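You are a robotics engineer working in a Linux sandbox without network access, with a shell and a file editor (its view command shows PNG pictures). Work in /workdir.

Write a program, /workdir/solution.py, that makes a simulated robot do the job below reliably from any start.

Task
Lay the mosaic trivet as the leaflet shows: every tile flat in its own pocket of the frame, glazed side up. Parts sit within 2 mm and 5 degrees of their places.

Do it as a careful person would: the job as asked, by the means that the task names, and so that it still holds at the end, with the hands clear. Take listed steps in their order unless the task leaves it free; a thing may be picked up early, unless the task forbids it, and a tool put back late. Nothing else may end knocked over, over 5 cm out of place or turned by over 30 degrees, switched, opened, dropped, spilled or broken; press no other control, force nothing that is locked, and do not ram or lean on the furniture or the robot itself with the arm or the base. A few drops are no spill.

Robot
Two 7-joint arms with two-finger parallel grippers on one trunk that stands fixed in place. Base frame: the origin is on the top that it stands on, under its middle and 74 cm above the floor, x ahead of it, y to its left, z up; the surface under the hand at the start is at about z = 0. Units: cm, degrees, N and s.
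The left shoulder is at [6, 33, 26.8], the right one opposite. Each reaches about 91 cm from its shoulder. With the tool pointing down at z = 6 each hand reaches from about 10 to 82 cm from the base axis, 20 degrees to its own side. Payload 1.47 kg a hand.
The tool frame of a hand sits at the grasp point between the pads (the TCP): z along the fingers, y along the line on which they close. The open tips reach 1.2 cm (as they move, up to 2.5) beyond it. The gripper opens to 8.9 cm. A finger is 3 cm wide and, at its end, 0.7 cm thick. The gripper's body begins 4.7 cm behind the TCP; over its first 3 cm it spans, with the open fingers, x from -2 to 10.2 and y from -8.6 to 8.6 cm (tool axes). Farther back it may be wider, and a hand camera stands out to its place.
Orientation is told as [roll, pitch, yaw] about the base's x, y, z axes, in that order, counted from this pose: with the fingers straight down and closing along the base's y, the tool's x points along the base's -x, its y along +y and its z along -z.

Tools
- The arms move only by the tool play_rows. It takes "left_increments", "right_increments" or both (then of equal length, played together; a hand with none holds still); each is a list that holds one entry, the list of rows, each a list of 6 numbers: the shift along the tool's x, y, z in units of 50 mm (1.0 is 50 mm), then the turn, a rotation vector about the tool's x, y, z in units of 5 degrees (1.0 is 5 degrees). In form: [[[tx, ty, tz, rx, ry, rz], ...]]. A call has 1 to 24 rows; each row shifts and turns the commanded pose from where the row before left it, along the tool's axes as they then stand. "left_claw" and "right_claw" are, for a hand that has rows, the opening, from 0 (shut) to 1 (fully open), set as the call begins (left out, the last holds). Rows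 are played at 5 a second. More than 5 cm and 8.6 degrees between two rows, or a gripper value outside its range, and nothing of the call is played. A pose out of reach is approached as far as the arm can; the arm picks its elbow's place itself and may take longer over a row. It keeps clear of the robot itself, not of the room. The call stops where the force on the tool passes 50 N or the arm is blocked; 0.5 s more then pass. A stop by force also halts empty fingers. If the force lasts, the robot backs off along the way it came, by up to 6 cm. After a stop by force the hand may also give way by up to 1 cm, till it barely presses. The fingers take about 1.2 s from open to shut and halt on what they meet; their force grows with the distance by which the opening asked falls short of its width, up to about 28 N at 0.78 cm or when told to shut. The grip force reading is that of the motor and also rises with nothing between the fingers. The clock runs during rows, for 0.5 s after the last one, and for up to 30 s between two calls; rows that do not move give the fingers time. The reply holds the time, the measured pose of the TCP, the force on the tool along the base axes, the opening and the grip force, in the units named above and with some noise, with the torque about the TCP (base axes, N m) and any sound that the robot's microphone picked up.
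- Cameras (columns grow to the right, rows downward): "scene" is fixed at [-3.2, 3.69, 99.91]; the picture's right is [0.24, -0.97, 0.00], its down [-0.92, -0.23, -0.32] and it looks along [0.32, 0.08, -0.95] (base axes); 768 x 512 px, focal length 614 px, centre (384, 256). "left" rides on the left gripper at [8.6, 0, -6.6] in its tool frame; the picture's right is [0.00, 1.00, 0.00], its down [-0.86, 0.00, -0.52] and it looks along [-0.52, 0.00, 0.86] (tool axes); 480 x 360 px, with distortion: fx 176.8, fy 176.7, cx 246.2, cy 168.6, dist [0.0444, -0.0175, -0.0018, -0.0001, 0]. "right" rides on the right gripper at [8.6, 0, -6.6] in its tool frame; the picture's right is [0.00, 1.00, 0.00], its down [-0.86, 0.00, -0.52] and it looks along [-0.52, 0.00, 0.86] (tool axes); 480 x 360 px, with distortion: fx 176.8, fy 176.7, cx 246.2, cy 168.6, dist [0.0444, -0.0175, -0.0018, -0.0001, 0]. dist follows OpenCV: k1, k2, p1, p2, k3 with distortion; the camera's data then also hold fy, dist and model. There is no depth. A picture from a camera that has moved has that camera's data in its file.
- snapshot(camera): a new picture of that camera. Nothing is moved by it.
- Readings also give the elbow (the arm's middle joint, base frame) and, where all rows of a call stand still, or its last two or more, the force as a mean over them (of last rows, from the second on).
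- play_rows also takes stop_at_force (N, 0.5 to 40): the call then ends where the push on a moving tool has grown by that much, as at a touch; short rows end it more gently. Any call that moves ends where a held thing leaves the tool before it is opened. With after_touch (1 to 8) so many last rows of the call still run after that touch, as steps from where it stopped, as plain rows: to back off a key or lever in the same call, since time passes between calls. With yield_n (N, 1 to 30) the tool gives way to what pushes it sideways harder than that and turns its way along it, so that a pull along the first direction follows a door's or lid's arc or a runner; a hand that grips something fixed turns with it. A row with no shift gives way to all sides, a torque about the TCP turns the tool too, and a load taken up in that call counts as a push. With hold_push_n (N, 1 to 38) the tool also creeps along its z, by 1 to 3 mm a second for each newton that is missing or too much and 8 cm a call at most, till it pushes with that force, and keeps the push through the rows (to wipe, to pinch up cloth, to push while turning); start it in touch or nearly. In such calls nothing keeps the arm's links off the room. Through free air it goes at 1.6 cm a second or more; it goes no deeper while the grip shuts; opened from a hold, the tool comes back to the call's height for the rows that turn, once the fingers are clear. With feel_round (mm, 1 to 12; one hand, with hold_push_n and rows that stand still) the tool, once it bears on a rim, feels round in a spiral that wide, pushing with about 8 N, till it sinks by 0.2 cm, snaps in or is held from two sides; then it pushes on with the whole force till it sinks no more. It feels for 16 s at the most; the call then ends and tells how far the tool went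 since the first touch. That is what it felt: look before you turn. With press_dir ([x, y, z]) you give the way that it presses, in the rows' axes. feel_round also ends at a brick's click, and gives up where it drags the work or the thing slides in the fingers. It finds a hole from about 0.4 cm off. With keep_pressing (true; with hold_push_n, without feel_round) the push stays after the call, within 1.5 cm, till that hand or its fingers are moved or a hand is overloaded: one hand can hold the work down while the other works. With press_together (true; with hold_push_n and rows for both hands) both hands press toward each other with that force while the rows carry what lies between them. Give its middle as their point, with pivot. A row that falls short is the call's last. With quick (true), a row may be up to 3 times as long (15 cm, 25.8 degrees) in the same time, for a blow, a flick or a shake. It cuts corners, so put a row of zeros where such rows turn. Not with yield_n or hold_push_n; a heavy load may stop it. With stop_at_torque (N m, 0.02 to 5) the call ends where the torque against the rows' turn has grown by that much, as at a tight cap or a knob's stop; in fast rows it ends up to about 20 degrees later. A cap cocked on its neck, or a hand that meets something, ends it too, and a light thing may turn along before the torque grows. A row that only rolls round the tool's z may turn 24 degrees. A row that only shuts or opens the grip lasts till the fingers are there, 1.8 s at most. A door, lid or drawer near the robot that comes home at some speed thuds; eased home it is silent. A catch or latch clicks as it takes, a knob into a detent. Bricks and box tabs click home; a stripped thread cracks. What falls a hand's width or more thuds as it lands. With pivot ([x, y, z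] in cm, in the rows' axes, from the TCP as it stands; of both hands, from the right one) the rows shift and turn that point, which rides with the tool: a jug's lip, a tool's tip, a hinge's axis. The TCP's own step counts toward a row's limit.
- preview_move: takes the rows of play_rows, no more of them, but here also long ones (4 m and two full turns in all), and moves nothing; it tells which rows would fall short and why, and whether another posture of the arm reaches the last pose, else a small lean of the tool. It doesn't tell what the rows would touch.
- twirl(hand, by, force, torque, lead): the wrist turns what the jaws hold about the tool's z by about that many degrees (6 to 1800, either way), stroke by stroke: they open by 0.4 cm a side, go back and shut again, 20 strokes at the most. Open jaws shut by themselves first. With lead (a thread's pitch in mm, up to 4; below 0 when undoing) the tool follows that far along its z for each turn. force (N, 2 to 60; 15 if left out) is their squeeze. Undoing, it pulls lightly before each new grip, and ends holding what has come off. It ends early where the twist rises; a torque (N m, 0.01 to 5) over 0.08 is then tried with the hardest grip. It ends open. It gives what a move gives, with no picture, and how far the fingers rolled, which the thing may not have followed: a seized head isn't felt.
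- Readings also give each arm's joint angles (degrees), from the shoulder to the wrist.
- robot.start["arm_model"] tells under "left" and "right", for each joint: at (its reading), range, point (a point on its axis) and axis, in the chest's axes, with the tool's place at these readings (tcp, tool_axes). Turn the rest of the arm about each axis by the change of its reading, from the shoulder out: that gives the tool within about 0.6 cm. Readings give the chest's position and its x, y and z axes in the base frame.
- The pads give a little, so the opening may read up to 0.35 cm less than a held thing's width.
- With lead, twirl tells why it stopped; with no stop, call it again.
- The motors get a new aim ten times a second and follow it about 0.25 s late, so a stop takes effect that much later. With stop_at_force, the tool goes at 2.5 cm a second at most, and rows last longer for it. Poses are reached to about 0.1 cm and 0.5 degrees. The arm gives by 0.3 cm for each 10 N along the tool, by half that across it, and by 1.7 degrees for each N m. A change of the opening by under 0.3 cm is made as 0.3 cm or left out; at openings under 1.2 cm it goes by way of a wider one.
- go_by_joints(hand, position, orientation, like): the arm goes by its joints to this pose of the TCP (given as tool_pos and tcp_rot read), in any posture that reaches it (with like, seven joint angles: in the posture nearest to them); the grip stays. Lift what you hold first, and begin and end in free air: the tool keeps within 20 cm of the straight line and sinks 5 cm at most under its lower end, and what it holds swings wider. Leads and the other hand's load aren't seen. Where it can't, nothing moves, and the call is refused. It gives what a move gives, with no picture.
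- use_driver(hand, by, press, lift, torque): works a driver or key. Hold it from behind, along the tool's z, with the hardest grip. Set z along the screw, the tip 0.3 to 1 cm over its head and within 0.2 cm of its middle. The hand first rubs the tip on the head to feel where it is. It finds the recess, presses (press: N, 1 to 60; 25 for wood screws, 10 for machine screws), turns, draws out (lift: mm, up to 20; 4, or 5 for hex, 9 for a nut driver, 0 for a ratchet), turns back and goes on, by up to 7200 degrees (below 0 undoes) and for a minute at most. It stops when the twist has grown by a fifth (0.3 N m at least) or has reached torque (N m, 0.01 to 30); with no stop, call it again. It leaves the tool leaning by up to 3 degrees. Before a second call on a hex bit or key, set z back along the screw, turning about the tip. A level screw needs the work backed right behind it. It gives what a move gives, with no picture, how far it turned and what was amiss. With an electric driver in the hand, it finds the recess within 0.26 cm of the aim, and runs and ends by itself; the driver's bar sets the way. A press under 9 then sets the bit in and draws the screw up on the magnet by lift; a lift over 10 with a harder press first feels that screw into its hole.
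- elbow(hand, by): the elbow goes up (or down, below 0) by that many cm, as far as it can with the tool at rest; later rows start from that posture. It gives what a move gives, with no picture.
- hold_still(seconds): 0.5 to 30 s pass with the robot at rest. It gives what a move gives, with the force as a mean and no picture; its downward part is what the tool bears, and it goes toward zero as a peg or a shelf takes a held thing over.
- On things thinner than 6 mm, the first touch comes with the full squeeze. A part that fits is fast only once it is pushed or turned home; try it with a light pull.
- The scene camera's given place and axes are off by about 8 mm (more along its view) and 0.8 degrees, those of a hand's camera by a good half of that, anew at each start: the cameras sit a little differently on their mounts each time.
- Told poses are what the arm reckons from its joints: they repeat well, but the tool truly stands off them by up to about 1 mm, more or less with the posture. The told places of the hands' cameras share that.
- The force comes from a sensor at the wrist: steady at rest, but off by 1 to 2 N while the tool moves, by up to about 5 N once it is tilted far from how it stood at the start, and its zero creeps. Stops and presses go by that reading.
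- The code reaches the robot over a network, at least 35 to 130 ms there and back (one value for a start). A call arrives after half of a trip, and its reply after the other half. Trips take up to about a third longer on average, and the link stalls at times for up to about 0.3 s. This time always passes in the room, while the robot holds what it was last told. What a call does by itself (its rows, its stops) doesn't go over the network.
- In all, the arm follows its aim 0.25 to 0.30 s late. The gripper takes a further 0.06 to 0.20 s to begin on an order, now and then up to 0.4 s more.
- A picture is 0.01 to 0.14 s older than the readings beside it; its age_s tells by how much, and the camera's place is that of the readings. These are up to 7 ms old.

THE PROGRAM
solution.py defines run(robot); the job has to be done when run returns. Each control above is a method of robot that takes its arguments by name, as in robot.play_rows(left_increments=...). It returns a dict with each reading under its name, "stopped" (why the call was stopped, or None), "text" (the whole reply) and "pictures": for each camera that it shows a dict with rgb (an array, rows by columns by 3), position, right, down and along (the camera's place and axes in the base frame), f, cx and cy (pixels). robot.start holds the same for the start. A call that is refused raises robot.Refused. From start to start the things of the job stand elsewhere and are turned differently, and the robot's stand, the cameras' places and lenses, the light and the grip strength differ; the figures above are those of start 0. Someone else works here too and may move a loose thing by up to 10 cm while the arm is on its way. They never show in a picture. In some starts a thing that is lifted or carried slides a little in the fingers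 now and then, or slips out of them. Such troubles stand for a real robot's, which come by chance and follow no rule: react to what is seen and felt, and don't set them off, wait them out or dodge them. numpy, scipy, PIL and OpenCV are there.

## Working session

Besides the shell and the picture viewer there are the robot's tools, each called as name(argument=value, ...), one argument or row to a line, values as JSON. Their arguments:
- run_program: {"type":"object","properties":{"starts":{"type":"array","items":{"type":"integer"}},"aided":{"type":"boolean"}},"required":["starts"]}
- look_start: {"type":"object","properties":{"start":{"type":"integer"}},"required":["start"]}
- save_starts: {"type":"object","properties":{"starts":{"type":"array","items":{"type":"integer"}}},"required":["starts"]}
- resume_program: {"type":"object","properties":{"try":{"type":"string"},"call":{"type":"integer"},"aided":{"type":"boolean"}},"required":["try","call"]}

Start 0 reads:
clock: 0.0
left_tool_pos: [37.52, 11.32, 31.81]
left_tcp_rot: [0.0, 0.0, 0.1]
left_wrist_force: [0.0, 0.0, 0.0]
left_moment: [0.0, 0.0, 0.0]
left_opening: 8.88
left_finger_force: 0.1
left_joint angles: [60.8, -20.5, -22.0, 121.0, -7.7, 78.2, -138.3]
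left_elbow: [4.91, 38.89, 56.01]
right_tool_pos: [38.31, -25.83, 29.85]
right_tcp_rot: [0.1, 0.0, 0.2]
right_wrist_force: [0.0, 0.0, 0.0]
right_moment: [0.0, 0.0, 0.0]
right_opening: 8.88
right_finger_force: 0.1
right_joint angles: [73.0, -44.7, -43.2, 130.7, -28.8, 85.7, -138.6]
right_elbow: [4.21, -51.19, 50.27]
chest position: [-0.01, -0.0, 26.8]
chest axes: [[1.0, 0.0004, 0.0], [-0.0004, 1.0, 0.0], [0.0, 0.0, 1.0]]
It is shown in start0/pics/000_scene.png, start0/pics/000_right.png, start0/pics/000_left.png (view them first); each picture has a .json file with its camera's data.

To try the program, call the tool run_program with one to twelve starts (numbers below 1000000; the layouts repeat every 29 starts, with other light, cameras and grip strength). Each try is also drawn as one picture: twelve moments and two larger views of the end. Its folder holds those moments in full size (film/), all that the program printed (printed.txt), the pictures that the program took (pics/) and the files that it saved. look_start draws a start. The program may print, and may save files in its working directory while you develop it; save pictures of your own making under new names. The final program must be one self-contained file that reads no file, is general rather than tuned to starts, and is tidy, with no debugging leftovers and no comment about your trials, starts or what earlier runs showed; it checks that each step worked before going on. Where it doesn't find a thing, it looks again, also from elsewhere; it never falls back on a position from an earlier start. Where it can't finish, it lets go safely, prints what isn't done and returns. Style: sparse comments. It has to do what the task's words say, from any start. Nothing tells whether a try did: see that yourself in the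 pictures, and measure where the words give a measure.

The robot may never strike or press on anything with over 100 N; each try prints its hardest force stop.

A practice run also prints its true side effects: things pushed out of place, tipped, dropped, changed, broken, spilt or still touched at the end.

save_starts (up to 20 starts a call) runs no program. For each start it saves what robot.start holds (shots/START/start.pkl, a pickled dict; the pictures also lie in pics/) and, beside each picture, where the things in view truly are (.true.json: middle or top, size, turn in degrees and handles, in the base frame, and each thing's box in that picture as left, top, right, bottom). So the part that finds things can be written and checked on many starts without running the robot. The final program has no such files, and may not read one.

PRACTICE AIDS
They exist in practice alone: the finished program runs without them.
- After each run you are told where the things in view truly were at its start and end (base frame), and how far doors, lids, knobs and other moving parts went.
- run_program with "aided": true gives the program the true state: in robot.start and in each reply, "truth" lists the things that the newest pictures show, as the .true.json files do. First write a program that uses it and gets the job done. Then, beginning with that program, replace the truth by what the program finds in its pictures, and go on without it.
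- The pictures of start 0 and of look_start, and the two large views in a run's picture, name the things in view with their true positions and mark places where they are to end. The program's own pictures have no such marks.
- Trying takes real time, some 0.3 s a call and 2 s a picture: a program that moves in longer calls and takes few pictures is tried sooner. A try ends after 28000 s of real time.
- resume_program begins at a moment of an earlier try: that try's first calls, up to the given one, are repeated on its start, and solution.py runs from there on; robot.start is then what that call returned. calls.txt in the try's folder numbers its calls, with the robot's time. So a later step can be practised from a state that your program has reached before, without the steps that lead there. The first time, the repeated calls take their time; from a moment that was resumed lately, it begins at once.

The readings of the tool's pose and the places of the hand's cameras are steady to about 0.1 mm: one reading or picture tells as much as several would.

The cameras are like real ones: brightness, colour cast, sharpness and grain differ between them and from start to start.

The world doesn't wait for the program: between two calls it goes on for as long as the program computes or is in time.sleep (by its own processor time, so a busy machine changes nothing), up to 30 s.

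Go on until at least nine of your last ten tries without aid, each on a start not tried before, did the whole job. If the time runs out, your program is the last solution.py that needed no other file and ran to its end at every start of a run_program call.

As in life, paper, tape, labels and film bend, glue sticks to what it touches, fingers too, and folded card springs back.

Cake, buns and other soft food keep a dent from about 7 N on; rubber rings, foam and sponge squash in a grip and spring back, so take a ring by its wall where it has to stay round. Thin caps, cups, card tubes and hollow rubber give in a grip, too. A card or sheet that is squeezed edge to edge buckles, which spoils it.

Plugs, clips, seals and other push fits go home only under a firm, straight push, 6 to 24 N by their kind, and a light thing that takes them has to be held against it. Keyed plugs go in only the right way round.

```bash
cd /workdir; ls -laR . | head -50; cat start0/pics/*.json; nproc; free -g; python3 -c "import cv2, scipy, numpy; print(cv2.__version__, scipy.__version__, numpy.__version__)"; python3 --version
```

```text
.:
total 16
drwxr-xr-x  4 agent agent 4096 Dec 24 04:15 .
drwxr-xr-x 22 root  root  4096 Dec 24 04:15 ..
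drwxr-xr-x  2 agent agent 4096 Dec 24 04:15 pics
drwxr-xr-x  3 agent agent 4096 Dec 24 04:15 start0

./pics:
total 8
drwxr-xr-x 2 agent agent 4096 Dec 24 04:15 .
drwxr-xr-x 4 agent agent 4096 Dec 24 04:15 ..

./start0:
total 12
drwxr-xr-x 3 agent agent 4096 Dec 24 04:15 .
drwxr-xr-x 4 agent agent 4096 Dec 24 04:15 ..
drwxr-xr-x 2 agent agent 4096 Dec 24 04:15 pics

./start0/pics:
total 1016
drwxr-xr-x 2 agent agent   4096 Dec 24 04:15 .
drwxr-xr-x 3 agent agent   4096 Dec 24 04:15 ..
-rw-r--r-- 1 agent agent    270 Jan  1  1970 000_left.json
-rw-r--r-- 1 agent agent 245561 Jan  1  1970 000_left.png
-rw-r--r-- 1 agent agent    271 Jan  1  1970 000_right.json
-rw-r--r-- 1 agent agent 273791 Jan  1  1970 000_right.png
-rw-r--r-- 1 agent agent    193 Jan  1  1970 000_scene.json
-rw-r--r-- 1 agent agent 498215 Jan  1  1970 000_scene.png
{"position": [28.85, 11.24, 38.39], "right": [-0.0008, 1.0, 0.0013], "down": [0.8559, -0.0, 0.5171], "along": [0.5171, 0.0015, -0.8559], "f": 176.8, "cx": 246.2, "cy": 168.6, "fy": 176.7, "dist": [0.0444, -0.0175, -0.0018, -0.0001, 0], "model": "radial", "age_s": 0.019}{"position": [29.63, -25.83, 36.53], "right": [-0.0037, 1.0, 0.003], "down": [0.856, 0.0015, 0.5171], "along": [0.5171, 0.0045, -0.8559], "f": 176.8, "cx": 246.2, "cy": 168.6, "fy": 176.7, "dist": [0.0444, -0.0175, -0.0018, -0.0001, 0], "model": "radial", "age_s": 0.019}{"position": [-3.2, 3.69, 99.91], "right": [0.2387, -0.9711, 0.0], "down": [-0.9184, -0.2258, -0.3249], "along": [0.3155, 0.0775, -0.9458], "f": 614.2, "cx": 384.0, "cy": 256.0, "age_s": 0.066}2
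               total        used        free      shared  buff/cache   available
Mem:               3           0           3           0           0           3
Swap:              0           0           0
4.12.0 1.16.1 2.3.5
Python 3.13.15
```

View /workdir/start0/pics/000_scene.png

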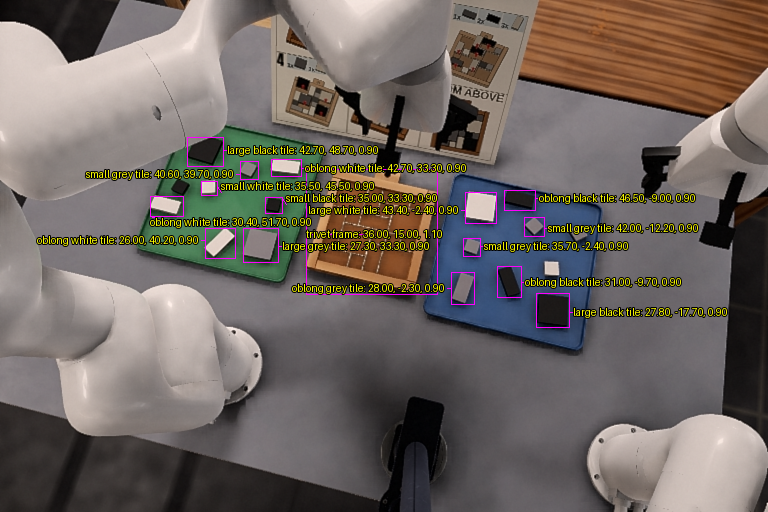

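View /workdir/start0/pics/000_right.png

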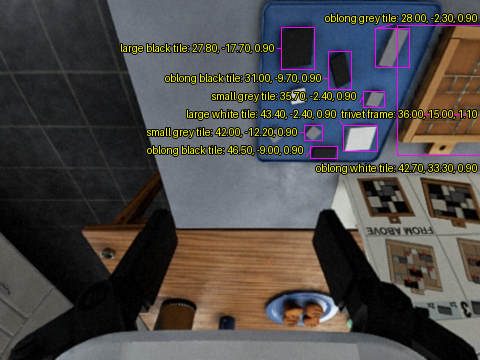

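View /workdir/start0/pics/000_left.png

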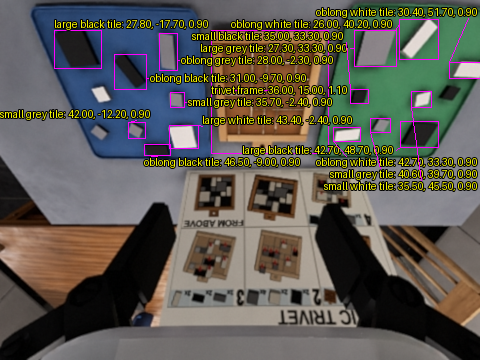

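save_starts(
  starts=[0,1,2,3,4,5,6,7,8,9,10,11],
)

```text
shots/0: start.pkl, pics/000_scene.true.json, pics/000_right.true.json, pics/000_left.true.json
shots/1: start.pkl, pics/000_scene.true.json, pics/000_right.true.json, pics/000_left.true.json
shots/2: start.pkl, pics/000_scene.true.json, pics/000_right.true.json, pics/000_left.true.json
shots/3: start.pkl, pics/000_scene.true.json, pics/000_right.true.json, pics/000_left.true.json
shots/4: start.pkl, pics/000_scene.true.json, pics/000_right.true.json, pics/000_left.true.json
shots/5: start.pkl, pics/000_scene.true.json, pics/000_right.true.json, pics/000_left.true.json
shots/6: start.pkl, pics/000_scene.true.json, pics/000_right.true.json, pics/000_left.true.json
shots/7: start.pkl, pics/000_scene.true.json, pics/000_right.true.json, pics/000_left.true.json
shots/8: start.pkl, pics/000_scene.true.json, pics/000_right.true.json, pics/000_left.true.json
shots/9: start.pkl, pics/000_scene.true.json, pics/000_right.true.json, pics/000_left.true.json
shots/10: start.pkl, pics/000_scene.true.json, pics/000_right.true.json, pics/000_left.true.json
shots/11: start.pkl, pics/000_scene.true.json, pics/000_right.true.json, pics/000_left.true.json
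```

```bash
cd /workdir; ls -R shots/0; cat shots/0/pics/000_scene.true.json; echo; python3 -c "
import pickle
s=pickle.load(open('shots/0/start.pkl','rb'))
for k,v in s.items():
    if k=='pictures':
        for c,p in v.items():
            print(c,{a:(b if a!='rgb' else b.shape) for a,b in p.items()})
    else: print(k,v)
"
```

```text
shots/0:
pics
start.pkl

shots/0/pics:
000_left.json
000_left.png
000_left.true.json
000_right.json
000_right.png
000_right.true.json
000_scene.json
000_scene.png
000_scene.true.json
{"time_s": 0.0, "things": [{"name": "trivet frame", "centre": [36.0, 15.0, 1.1], "size": [18.8, 21.8, 2.1], "yaw": -90.0, "tilt": 0, "foot_top_z": [0.0, 2.1], "box": [306, 169, 437, 294]}, {"name": "large black tile", "centre": [42.7, 48.7, 0.9], "size": [5.0, 5.0, 1.0], "yaw": -4.0, "tilt": 0, "foot_top_z": [0.4, 1.4], "box": [187, 137, 223, 166]}, {"name": "large white tile", "centre": [43.4, -2.4, 0.9], "size": [5.0, 5.0, 1.0], "yaw": -86.0, "tilt": 0, "foot_top_z": [0.4, 1.4], "box": [465, 192, 496, 223]}, {"name": "large grey tile", "centre": [27.3, 33.3, 0.9], "size": [5.0, 5.0, 1.0], "yaw": -88.0, "tilt": 0, "foot_top_z": [0.4, 1.4], "box": [243, 228, 278, 262]}, {"name": "large black tile", "centre": [27.8, -17.7, 0.9], "size": [5.0, 5.0, 1.0], "yaw": 6.0, "tilt": 0, "foot_top_z": [0.4, 1.4], "box": [536, 293, 569, 327]}, {"name": "oblong white tile", "centre": [42.7, 33.3, 0.9], "size": [5.0, 2.4, 1.0], "yaw": -84.0, "tilt": 0, "foot_top_z": [0.4, 1.4], "box": [271, 159, 301, 176]}, {"name": "oblong black tile", "centre": [46.5, -9.0, 0.9], "size": [5.0, 2.4, 1.0], "yaw": -91.0, "tilt": 0, "foot_top_z": [0.4, 1.4], "box": [504, 190, 535, 210]}, {"name": "oblong white tile", "centre": [26.0, 40.2, 0.9], "size": [5.0, 2.4, 1.0], "yaw": 152.0, "tilt":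 0, "foot_top_z": [0.4, 1.4], "box": [205, 228, 235, 258]}, {"name": "oblong black tile", "centre": [31.0, -9.7, 0.9], "size": [5.0, 2.4, 1.0], "yaw": 29.0, "tilt": 0, "foot_top_z": [0.4, 1.4], "box": [497, 266, 521, 297]}, {"name": "oblong white tile", "centre": [30.4, 51.7, 0.9], "size": [5.0, 2.4, 1.0], "yaw": 89.0, "tilt": 0, "foot_top_z": [0.4, 1.4], "box": [150, 196, 183, 216]}, {"name": "oblong grey tile", "centre": [28.0, -2.3, 0.9], "size": [5.0, 2.4, 1.0], "yaw": -7.0, "tilt": 0, "foot_top_z": [0.4, 1.4], "box": [451, 272, 474, 304]}, {"name": "small grey tile", "centre": [40.6, 39.7, 0.9], "size": [2.4, 2.4, 1.0], "yaw": 170.0, "tilt": 0, "foot_top_z": [0.4, 1.4], "box": [240, 161, 258, 179]}, {"name": "small grey tile", "centre": [42.0, -12.2, 0.9], "size": [2.4, 2.4, 1.0], "yaw": -126.0, "tilt": 0, "foot_top_z": [0.4, 1.4], "box": [524, 217, 544, 236]}, {"name": "small white tile", "centre": [35.5, 45.5, 0.9], "size": [2.4, 2.4, 1.0], "yaw": 106.0, "tilt": 0, "foot_top_z": [0.4, 1.4], "box": [201, 181, 217, 195]}, {"name": "small grey tile", "centre": [35.7, -2.4, 0.9], "size": [2.4, 2.4, 1.0], "yaw": -97.0, "tilt": 0, "foot_top_z": [0.4, 1.4], "box": [463, 238, 480, 256]}, {"name": "small black tile", "centre": [35.0, 33.3, 0.9], "size": [2.4, 2.4, 1.0], "yaw": -86.0, "tilt": 0, "foot_top_z": [0.4, 1.4], "box": [265, 197, 282, 213]}]}
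stopped None
text clock: 0.0
left_tool_pos: [37.52, 11.32, 31.81]
left_tcp_rot: [0.0, 0.0, 0.1]
left_wrist_force: [0.0, 0.0, 0.0]
left_moment: [0.0, 0.0, 0.0]
left_opening: 8.88
left_finger_force: 0.1
left_joint angles: [60.8, -20.5, -22.0, 121.0, -7.7, 78.2, -138.3]
left_elbow: [4.91, 38.89, 56.01]
right_tool_pos: [38.31, -25.83, 29.85]
right_tcp_rot: [0.1, 0.0, 0.2]
right_wrist_force: [0.0, 0.0, 0.0]
right_moment: [0.0, 0.0, 0.0]
right_opening: 8.88
right_finger_force: 0.1
right_joint angles: [73.0, -44.7, -43.2, 130.7, -28.8, 85.7, -138.6]
right_elbow: [4.21, -51.19, 50.27]
chest position: [-0.01, -0.0, 26.8]
chest axes: [[1.0, 0.0004, 0.0], [-0.0004, 1.0, 0.0], [0.0, 0.0, 1.0]]
clock 0.0
left_tool_pos [37.52, 11.32, 31.81]
left_tcp_rot [0.0, 0.0, 0.1]
left_wrist_force [0.0, 0.0, 0.0]
left_moment [0.0, 0.0, 0.0]
left_opening 8.88
left_finger_force 0.1
left_joint angles [60.8, -20.5, -22.0, 121.0, -7.7, 78.2, -138.3]
left_elbow [4.91, 38.89, 56.01]
right_tool_pos [38.31, -25.83, 29.85]
right_tcp_rot [0.1, 0.0, 0.2]
right_wrist_force [0.0, 0.0, 0.0]
right_moment [0.0, 0.0, 0.0]
right_opening 8.88
right_finger_force 0.1
right_joint angles [73.0, -44.7, -43.2, 130.7, -28.8, 85.7, -138.6]
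right_elbow [4.21, -51.19, 50.27]
chest position [-0.01, -0.0, 26.8]
chest axes [[1.0, 0.0004, 0.0], [-0.0004, 1.0, 0.0], [0.0, 0.0, 1.0]]
scene {'position': array([-3.2 ,  3.69, 99.91]), 'right': array([ 0.2387, -0.9711,  0.    ]), 'down': array([-0.9184, -0.2258, -0.3249]), 'along': array([ 0.3155,  0.0775, -0.9458]), 'f': 614.2, 'cx': 384.0, 'cy': 256.0, 'age_s': 0.066, 'rgb': (512, 768, 3)}
right {'position': array([ 29.63, -25.83,  36.53]), 'right': array([-0.0037,  1.    ,  0.003 ]), 'down': array([0.856 , 0.0015, 0.5171]), 'along': array([ 0.5171,  0.0045, -0.8559]), 'f': 176.8, 'cx': 246.2, 'cy': 168.6, 'fy': 176.7, 'dist': array([ 0.0444, -0.0175, -0.0018, -0.0001,  0.    ]), 'model': 'radial', 'age_s': 0.019, 'rgb': (360, 480, 3)}
left {'position': array([28.85, 11.24, 38.39]), 'right': array([-8.0e-04,  1.0e+00,  1.3e-03]), 'down': array([ 0.8559, -0.    ,  0.5171]), 'along': array([ 0.5171,  0.0015, -0.8559]), 'f': 176.8, 'cx': 246.2, 'cy': 168.6, 'fy': 176.7, 'dist': array([ 0.0444, -0.0175, -0.0018, -0.0001,  0.    ]), 'model': 'radial', 'age_s': 0.019, 'rgb': (360, 480, 3)}
arm_model {'left': {'at': [60.81, -20.5, -21.95, 121.0, -7.67, 78.19, -138.27], 'range': [[-175.0, 175.0], [-116.0, 118.0], [-175.0, 175.0], [-3.0, 181.0], [-175.0, 175.0], [-95.0, 178.0], [-175.0, 175.0]], 'point': [[6.0, 33.0, 0.0], [6.0, 33.0, 0.0], [1.0, 41.96, 27.45], [4.93, 38.93, 29.15], [31.83, 16.36, 29.69], [31.83, 16.36, 29.69], [37.51, 11.3, 19.99]], 'axis': [[0.0, 0.0, -1.0], [0.873, 0.4877, 0.0], [0.1708, -0.3057, -0.9367], [0.6389, 0.7581, -0.1309], [-0.7309, 0.6513, 0.2039], [0.6652, 0.7467, -0.0002], [-0.0004, 0.0007, 1.0]], 'slides': [False, False, False, False, False, False, False], 'tcp': [37.51, 11.29, 5.01], 'tool_axes': [[-1.0, -0.0006, -0.0004], [-0.0006, 1.0, -0.0007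], [0.0004, -0.0007, -1.0]]}, 'right': {'at': [72.99, -44.68, -43.21, 130.67, -28.84, 85.66, -138.58], 'range': [[-175.0, 175.0], [-116.0, 118.0], [-175.0, 175.0], [-3.0, 181.0], [-175.0, 175.0], [-95.0, 178.0], [-175.0, 175.0]], 'point': [[6.0, -33.0, 0.0], [6.0, -33.0, 0.0], [-0.03, -52.7, 20.84], [4.21, -51.15, 23.53], [32.61, -30.93, 27.74], [32.61, -30.93, 27.74], [38.29, -25.88, 18.05]], 'axis': [[0.0, 0.0, 1.0], [-0.9562, 0.2926, 0.0], [-0.2057, -0.6724, 0.711], [-0.5546, 0.6787, 0.4814], [0.7456, 0.6622, -0.0746], [-0.664, 0.7477, 0.0006], [0.0004, 0.0011, -1.0]], 'slides': [False, False, False, False, False, False, False], 'tcp': [38.3, -25.86, 3.07], 'tool_axes': [[-1.0, -0.0033, -0.0004], [-0.0033, 1.0, 0.0011], [0.0004, 0.0011, -1.0]]}}
```

```bash
cd /workdir; mkdir -p v; python3 -c "
import pickle,numpy as np,cv2
for g in range(3):
    ims=[pickle.load(open(f'shots/{i}/start.pkl','rb'))['pictures']['scene']['rgb'] for i in range(4*g,4*g+4)]
    cv2.imwrite(f'v/sc{g}.png',np.vstack([np.hstack(ims[:2]),np.hstack(ims[2:])])[:,:,::-1])
"
```

```text
(no output)
```

View /workdir/v/sc0.png

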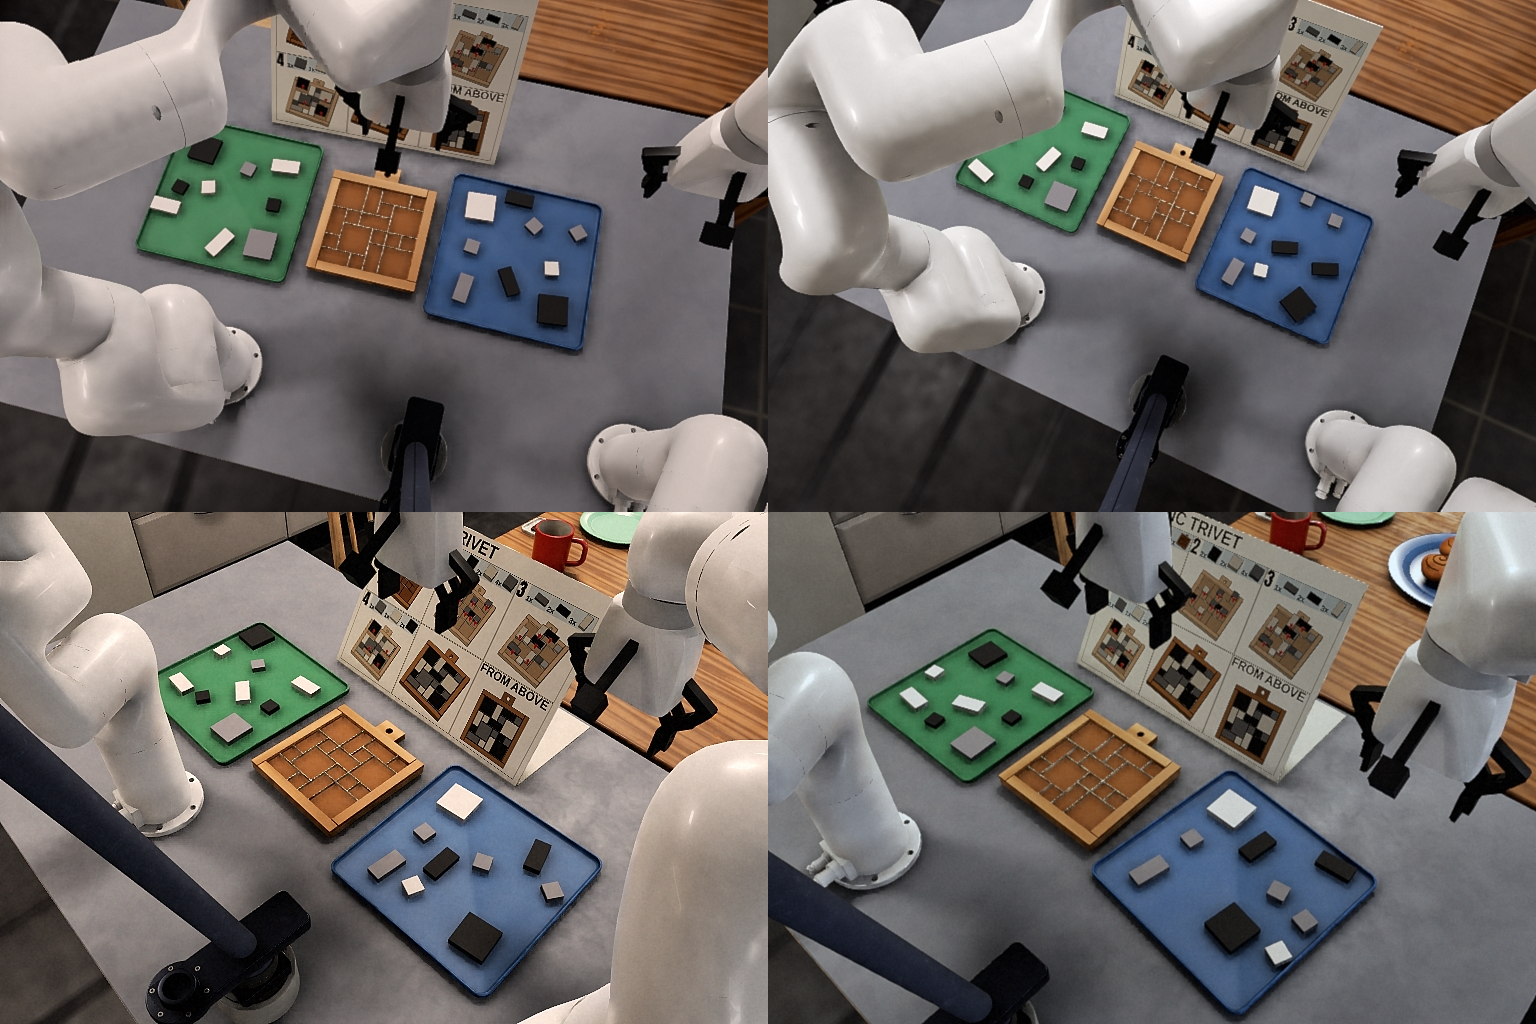

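View /workdir/v/sc1.png

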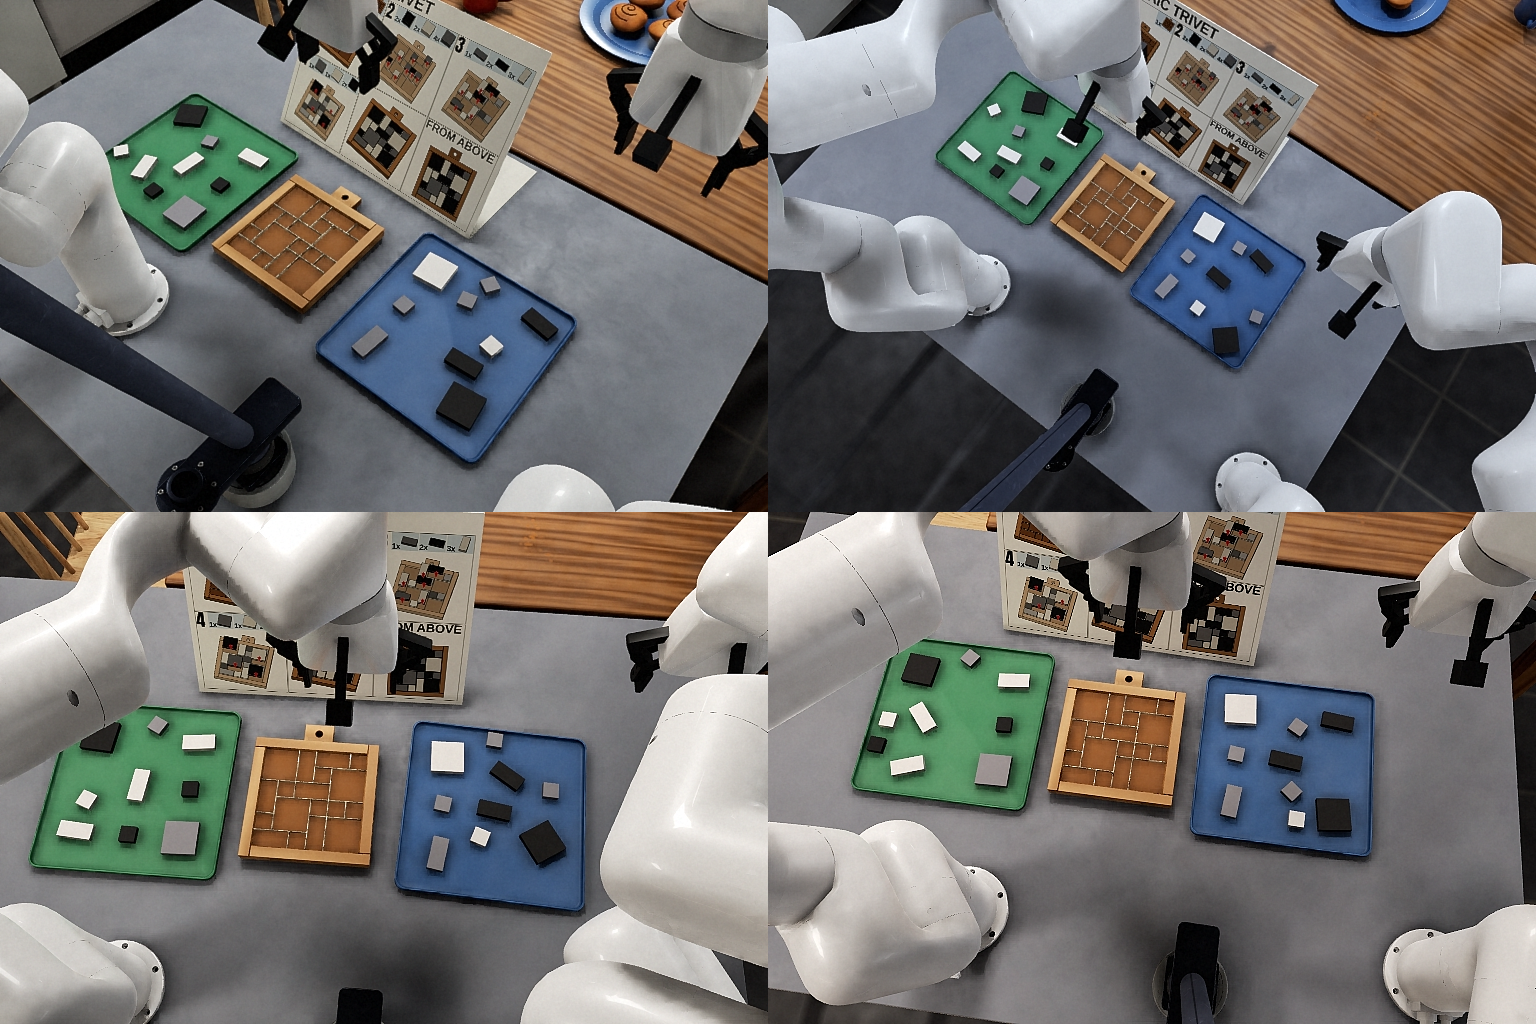

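View /workdir/v/sc2.png

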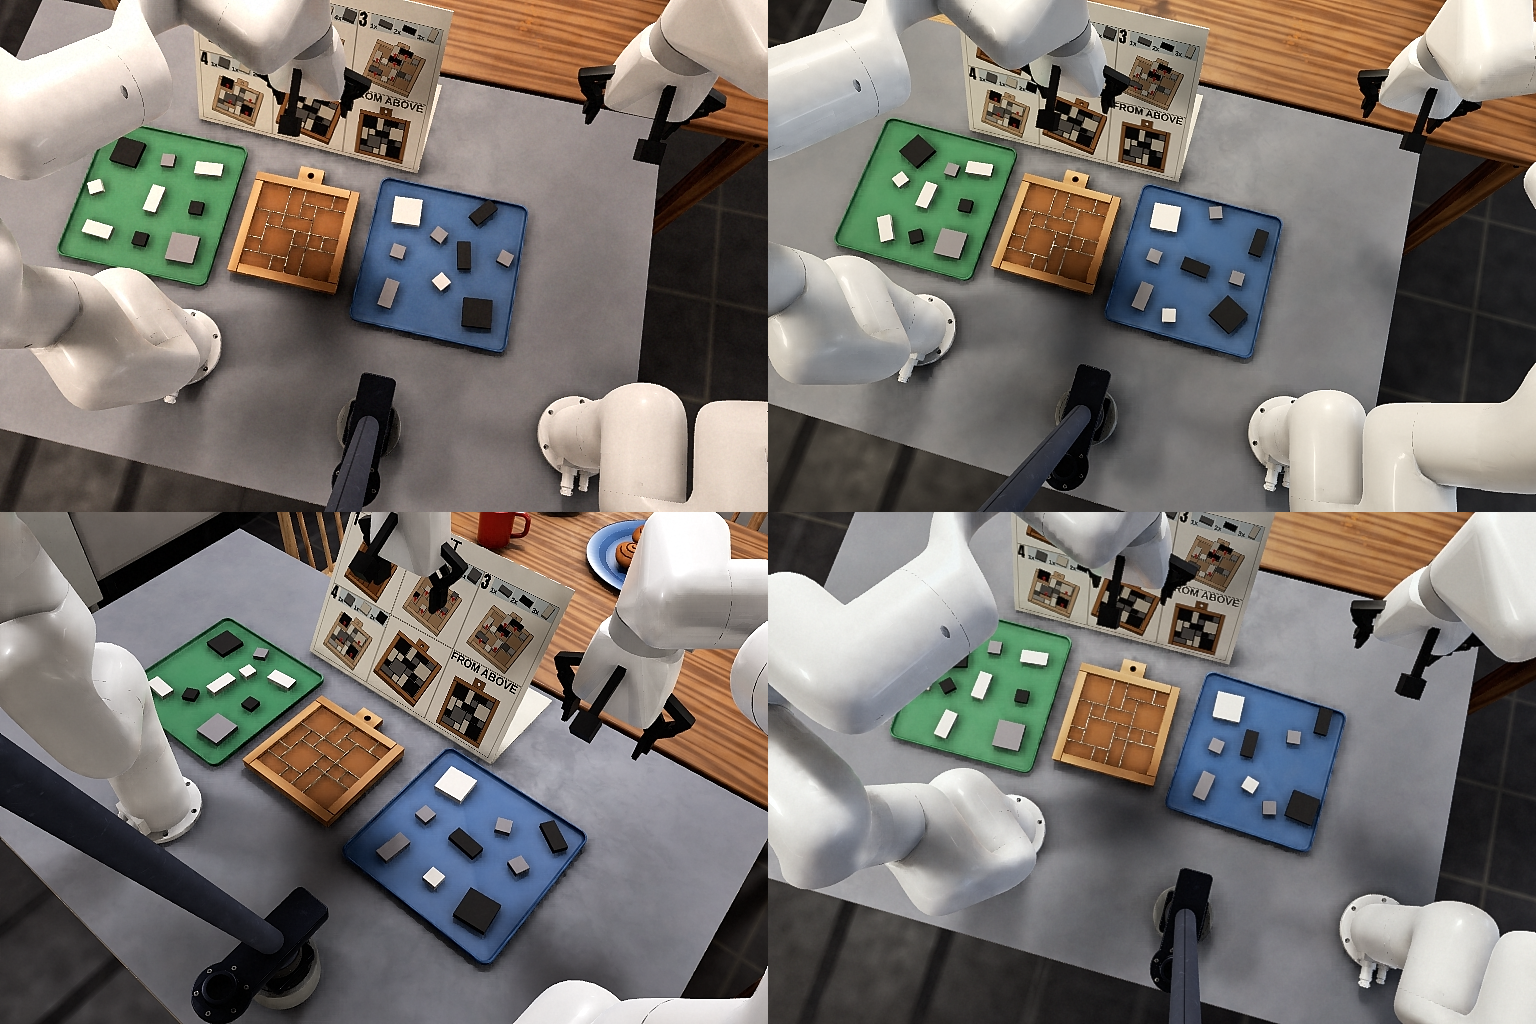

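save_starts(
  starts=[12,13,14,15,16,17,18,19,20,21,22,23,24,25,26,27,28,29,30,31],
)

```text
shots/12: start.pkl, pics/000_scene.true.json, pics/000_right.true.json, pics/000_left.true.json
shots/13: start.pkl, pics/000_scene.true.json, pics/000_right.true.json, pics/000_left.true.json
shots/14: start.pkl, pics/000_scene.true.json, pics/000_right.true.json, pics/000_left.true.json
shots/15: start.pkl, pics/000_scene.true.json, pics/000_right.true.json, pics/000_left.true.json
shots/16: start.pkl, pics/000_scene.true.json, pics/000_right.true.json, pics/000_left.true.json
shots/17: start.pkl, pics/000_scene.true.json, pics/000_right.true.json, pics/000_left.true.json
shots/18: start.pkl, pics/000_scene.true.json, pics/000_right.true.json, pics/000_left.true.json
shots/19: start.pkl, pics/000_scene.true.json, pics/000_right.true.json, pics/000_left.true.json
shots/20: start.pkl, pics/000_scene.true.json, pics/000_right.true.json, pics/000_left.true.json
shots/21: start.pkl, pics/000_scene.true.json, pics/000_right.true.json, pics/000_left.true.json
shots/22: start.pkl, pics/000_scene.true.json, pics/000_right.true.json, pics/000_left.true.json
shots/23: start.pkl, pics/000_scene.true.json, pics/000_right.true.json, pics/000_left.true.json
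shots/24: start.pkl, pics/000_scene.true.json, pics/000_right.true.json, pics/000_left.true.json
shots/25: start.pkl, pics/000_scene.true.json, pics/000_right.true.json, pics/000_left.true.json
shots/26: start.pkl, pics/000_scene.true.json, pics/000_right.true.json, pics/000_left.true.json
shots/27: start.pkl, pics/000_scene.true.json, pics/000_right.true.json, pics/000_left.true.json
shots/28: start.pkl, pics/000_scene.true.json, pics/000_right.true.json, pics/000_left.true.json
shots/29: start.pkl, pics/000_scene.true.json, pics/000_right.true.json, pics/000_left.true.json
shots/30: start.pkl, pics/000_scene.true.json, pics/000_right.true.json, pics/000_left.true.json
shots/31: start.pkl, pics/000_scene.true.json, pics/000_right.true.json, pics/000_left.true.json
```

```bash
cd /workdir; python3 -c "
import pickle,numpy as np,cv2,json,collections
tiles=[]
for i in range(32):
    s=pickle.load(open(f'shots/{i}/start.pkl','rb'))
    th={}
    for c in ['scene','left','right']:
        for t in json.load(open(f'shots/{i}/pics/000_{c}.true.json'))['things']:
            th[(t['name'],tuple(t['centre']))]=t
    fr=[t for t in th.values() if 'tile' not in t['name']]
    print(i,[(t['name'],t['centre'],t['size'],t['yaw']) for t in fr],len(th),s['left_tool_pos'],s['right_tool_pos'],s['pictures']['scene']['position'],s['pictures']['scene']['f'], set(t['tilt'] for t in th.values()), s['chest position'])
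    p=s['pictures']['scene']
    c=fr[0]['centre']
    u,v=np.meshgrid(np.linspace(12,-12,240),np.linspace(13,-11,240))
    P=np.stack([c[0]+v,c[1]+u,u*0+1],-1)-p['position']
    z=P@p['along']
    tiles.append(cv2.remap(p['rgb'],(p['f']*(P@p['right'])/z+p['cx']).astype('f4'),(p['f']*(P@p['down'])/z+p['cy']).astype('f4'),cv2.INTER_CUBIC))
cv2.imwrite('v/frames.png',np.vstack([np.hstack(tiles[8*k:8*k+8]) for k in range(4)])[:,:,::-1])
"
```

```text
0 [('trivet frame', [36.0, 15.0, 1.1], [18.8, 21.8, 2.1], -90.0)] 16 [37.52, 11.32, 31.81] [38.31, -25.83, 29.85] [-3.2   3.69 99.91] 614.2 {0} [-0.01, -0.0, 26.8]
1 [('trivet frame', [36.0, 15.0, 1.1], [18.8, 21.8, 2.1], -90.0)] 16 [38.48, 7.4, 34.33] [40.13, -23.07, 32.76] [  3.57   1.15 100.94] 538.2 {0} [-0.0, -0.01, 26.81]
2 [('trivet frame', [31.0, 20.0, 1.1], [18.8, 21.8, 2.1], -90.0)] 16 [37.26, 11.98, 30.95] [44.13, -13.98, 25.1] [-12.73 -35.9   77.  ] 663.7 {0} [0.0, -0.01, 26.8]
3 [('trivet frame', [36.0, 20.0, 1.1], [18.8, 21.8, 2.1], -90.0)] 16 [36.87, 13.25, 30.91] [40.95, -21.55, 25.7] [-11.24 -33.81  78.06] 703.4 {0} [0.01, -0.0, 26.79]
4 [('trivet frame', [31.0, 20.0, 1.1], [18.8, 21.8, 2.1], -90.0)] 16 [36.08, 15.24, 32.37] [44.12, -23.14, 33.71] [-14.93 -33.82  86.02] 697.8 {0} [-0.01, -0.01, 26.79]
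5 [('trivet frame', [36.0, 20.0, 1.1], [18.8, 21.8, 2.1], -90.0)] 16 [41.09, 21.35, 31.46] [40.46, -22.42, 29.08] [ 10.48  -6.84 102.14] 504.0 {0} [0.01, -0.01, 26.8]
6 [('trivet frame', [36.0, 10.0, 1.1], [18.8, 21.8, 2.1], -90.0)] 16 [39.07, 3.5, 30.89] [41.28, -33.87, 30.95] [ -3.03  -1.83 101.11] 703.4 {0} [-0.0, 0.0, 26.8]
7 [('trivet frame', [36.0, 15.0, 1.1], [18.8, 21.8, 2.1], -90.0)] 16 [37.51, 11.44, 33.5] [40.71, -22.05, 30.5] [-6.01  4.59 99.48] 666.2 {0} [0.0, -0.01, 26.8]
8 [('trivet frame', [31.0, 20.0, 1.1], [18.8, 21.8, 2.1], -90.0)] 16 [42.62, 17.97, 24.42] [43.22, -24.2, 34.88] [ -3.56  -1.68 106.18] 628.8 {0} [-0.01, -0.0, 26.79]
9 [('trivet frame', [31.0, 15.0, 1.1], [18.8, 21.8, 2.1], -90.0)] 16 [44.39, 12.79, 26.01] [54.84, -34.9, 25.11] [ -0.11 -11.91 107.85] 609.0 {0} [-0.0, -0.0, 26.8]
10 [('trivet frame', [31.0, 20.0, 1.1], [18.8, 21.8, 2.1], -90.0)] 16 [43.88, 14.76, 29.22] [42.95, -17.25, 24.35] [-15.64 -30.24  84.57] 644.9 {0} [0.01, -0.02, 26.79]
11 [('trivet frame', [31.0, 20.0, 1.1], [18.8, 21.8, 2.1], -90.0)] 16 [41.75, 19.97, 30.7] [43.02, -17.06, 30.18] [  2.79   6.88 105.47] 596.2 {0} [-0.01, -0.01, 26.8]
12 [('trivet frame', [36.0, 5.0, 1.1], [18.8, 21.8, 2.1], -90.0)] 16 [46.24, 1.47, 34.96] [40.22, -49.95, 31.35] [  0.7   -8.34 108.78] 703.4 {0} [-0.02, -0.02, 26.8]
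13 [('trivet frame', [31.0, 15.0, 1.1], [18.8, 21.8, 2.1], -90.0)] 16 [36.94, 12.99, 34.73] [40.99, -21.45, 26.1] [ -5.94  14.72 101.47] 703.4 {0} [-0.01, 0.01, 26.81]
14 [('trivet frame', [31.0, 5.0, 1.1], [18.8, 21.8, 2.1], -90.0)] 16 [46.04, -4.73, 22.11] [41.86, -43.36, 32.16] [ -8.04  -3.48 107.21] 703.4 {0} [0.0, -0.02, 26.81]
15 [('trivet frame', [31.0, 15.0, 1.1], [18.8, 21.8, 2.1], -90.0)] 16 [44.84, 11.48, 27.7] [37.77, -26.74, 32.83] [  0.58   2.86 104.02] 565.8 {0} [-0.01, 0.0, 26.79]
16 [('trivet frame', [36.0, 15.0, 1.1], [18.8, 21.8, 2.1], -90.0)] 16 [44.29, 13.4, 27.0] [38.83, -25.25, 29.45] [ -5.19 -48.52  73.31] 703.4 {0} [-0.01, -0.01, 26.79]
17 [('trivet frame', [31.0, 20.0, 1.1], [18.8, 21.8, 2.1], -90.0)] 16 [36.2, 14.99, 31.5] [34.66, -18.19, 34.14] [-0.65  3.92 99.76] 579.7 {0} [-0.01, 0.01, 26.79]
18 [('trivet frame', [31.0, 10.0, 1.1], [18.8, 21.8, 2.1], -90.0)] 16 [46.04, 4.8, 26.29] [44.14, -42.99, 30.08] [-9.42  1.78 77.9 ] 363.3 {0} [0.0, -0.01, 26.8]
19 [('trivet frame', [36.0, 15.0, 1.1], [18.8, 21.8, 2.1], -90.0)] 16 [38.05, 9.3, 29.56] [36.91, -27.97, 32.73] [  5.27 -38.38  88.83] 685.9 {0} [0.01, 0.0, 26.81]
20 [('trivet frame', [31.0, 20.0, 1.1], [18.8, 21.8, 2.1], -90.0)] 16 [37.05, 12.67, 34.62] [37.03, -12.8, 34.17] [  4.23   5.97 102.99] 531.5 {0} [-0.0, -0.0, 26.82]
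21 [('trivet frame', [36.0, 10.0, 1.1], [18.8, 21.8, 2.1], -90.0)] 16 [53.95, 3.6, 27.99] [36.33, -28.63, 33.44] [ -5.57 -53.9   69.01] 676.7 {0} [-0.0, 0.01, 26.81]
22 [('trivet frame', [36.0, 5.0, 1.1], [18.8, 21.8, 2.1], -90.0)] 16 [39.05, 3.1, 30.15] [41.22, -38.4, 27.34] [ -3.89   3.47 102.34] 703.4 {0} [-0.0, 0.01, 26.79]
23 [('trivet frame', [31.0, 10.0, 1.1], [18.8, 21.8, 2.1], -90.0)] 16 [46.28, -0.22, 24.89] [45.84, -46.68, 32.91] [ -3.11 -12.66 113.3 ] 672.5 {0} [0.0, 0.02, 26.81]
24 [('trivet frame', [36.0, 15.0, 1.1], [18.8, 21.8, 2.1], -90.0)] 16 [38.57, 7.04, 34.89] [38.36, -25.81, 34.55] [ 4.11 86.76 65.13] 578.0 {0} [-0.0, -0.01, 26.8]
25 [('trivet frame', [31.0, 20.0, 1.1], [18.8, 21.8, 2.1], -90.0)] 16 [41.46, 20.54, 31.93] [40.31, -22.73, 32.66] [ -4.79   5.57 104.27] 644.8 {0} [-0.01, -0.01, 26.81]
26 [('trivet frame', [31.0, 20.0, 1.1], [18.8, 21.8, 2.1], -90.0)] 16 [42.62, 18.03, 30.57] [43.49, -15.68, 24.49] [-14.18 -20.88  91.38] 605.1 {0} [0.0, 0.01, 26.81]
27 [('trivet frame', [36.0, 15.0, 1.1], [18.8, 21.8, 2.1], -90.0)] 16 [43.04, 16.94, 24.82] [50.81, -35.14, 26.49] [  0.54  -5.12 108.97] 631.5 {0} [-0.02, -0.02, 26.82]
28 [('trivet frame', [38.0, 9.8, 1.1], [18.8, 21.8, 2.1], -95.0)] 16 [49.49, 9.38, 28.59] [37.5, -27.06, 31.89] [ -2.08   4.99 101.18] 703.4 {0} [0.02, -0.0, 26.8]
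29 [('trivet frame', [36.0, 15.0, 1.1], [18.8, 21.8, 2.1], -90.0)] 16 [43.87, 14.83, 27.78] [37.92, -26.41, 34.28] [  2.98  -9.99 100.22] 603.7 {0} [0.01, -0.01, 26.8]
30 [('trivet frame', [36.0, 15.0, 1.1], [18.8, 21.8, 2.1], -90.0)] 16 [37.72, 10.46, 29.12] [40.81, -21.8, 26.87] [  3.22 -35.37  84.8 ] 658.5 {0} [-0.01, 0.0, 26.8]
31 [('trivet frame', [31.0, 20.0, 1.1], [18.8, 21.8, 2.1], -90.0)] 16 [41.12, 21.3, 27.02] [37.26, -12.1, 30.36] [ -4.35 -26.85  88.35] 612.0 {0} [-0.01, -0.02, 26.8]
```

View /workdir/v/frames.png

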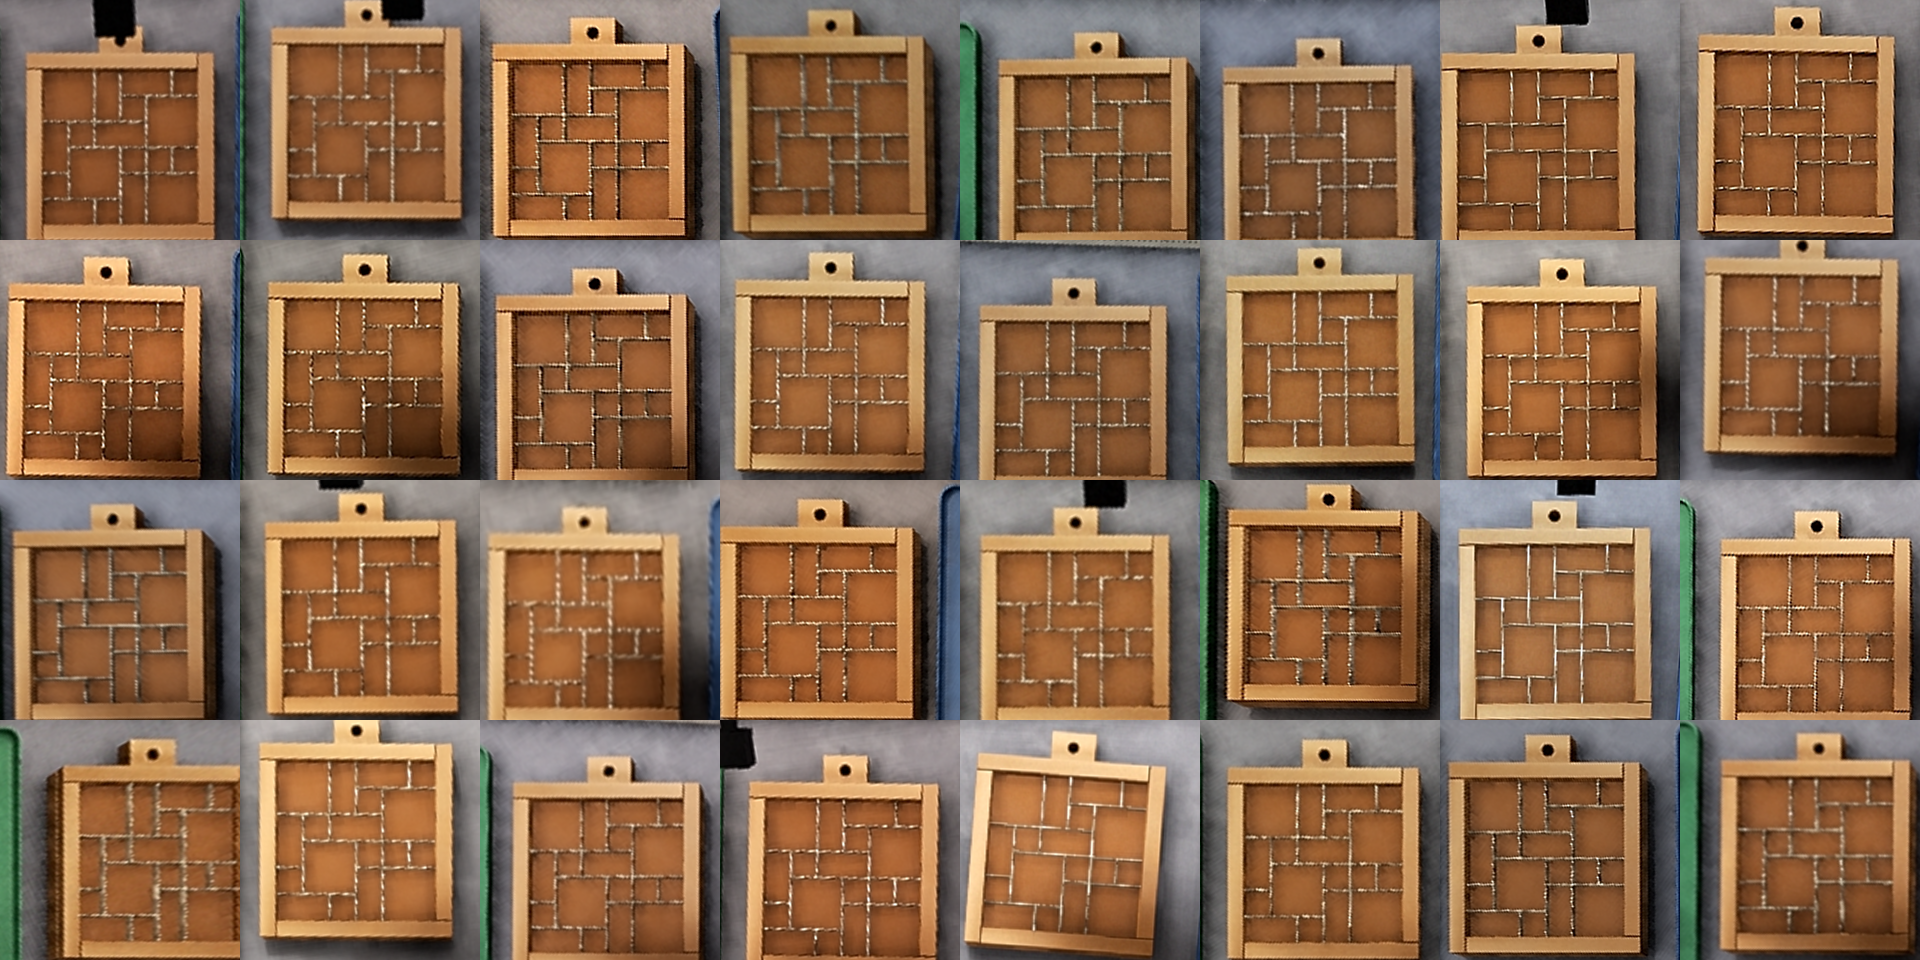

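look_start(
  start=2,
)

```text
clock: 0.0
left_tool_pos: [37.26, 11.98, 30.95]
left_tcp_rot: [-0.1, 0.0, 0.0]
left_wrist_force: [0.0, 0.0, 0.0]
left_moment: [0.0, 0.0, 0.0]
left_opening: 8.88
left_finger_force: 0.1
left_joint angles: [60.9, -21.8, -22.5, 123.4, -8.4, 77.0, -138.3]
left_elbow: [4.6, 39.59, 55.82]
right_tool_pos: [44.13, -13.98, 25.1]
right_tcp_rot: [0.0, 0.0, 0.0]
right_wrist_force: [0.0, 0.0, 0.0]
right_moment: [0.0, 0.0, 0.0]
right_opening: 8.88
right_finger_force: 0.1
right_joint angles: [73.3, -12.9, -43.4, 122.9, -9.6, 66.8, -145.6]
right_elbow: [8.68, -36.71, 56.2]
chest position: [0.0, -0.01, 26.8]
chest axes: [[1.0, 0.0004, 0.0], [-0.0004, 1.0, 0.0], [0.0, 0.0, 1.0]]
pictures: runs/003_start2/pics/000_scene.png, runs/003_start2/pics/000_right.png, runs/003_start2/pics/000_left.png
```

View /workdir/runs/003_start2/pics/000_scene.png

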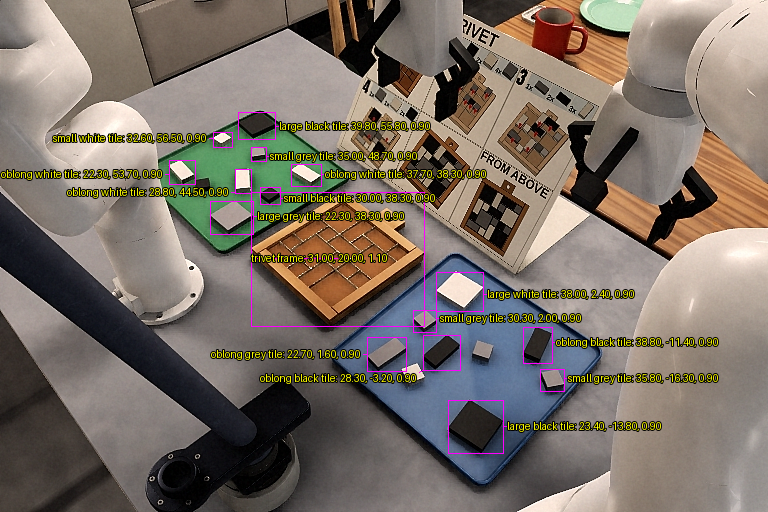

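```bash
cd /workdir; python3 -c "
import pickle,numpy as np,cv2
for g,ids in enumerate([[16,18,21,24],[12,14,22,28]]):
    ims=[pickle.load(open(f'shots/{i}/start.pkl','rb'))['pictures']['scene']['rgb'] for i in ids]
    cv2.imwrite(f'v/sc{g}.png',np.vstack([np.hstack(ims[:2]),np.hstack(ims[2:])])[:,:,::-1])
im=pickle.load(open(f'shots/2/start.pkl','rb'))['pictures']['scene']['rgb']
cv2.imwrite('v/a.png',cv2.resize(im[0:340,240:640,::-1],None,fx=3.5,fy=3.5,interpolation=cv2.INTER_CUBIC))
"
```

```text
(no output)
```

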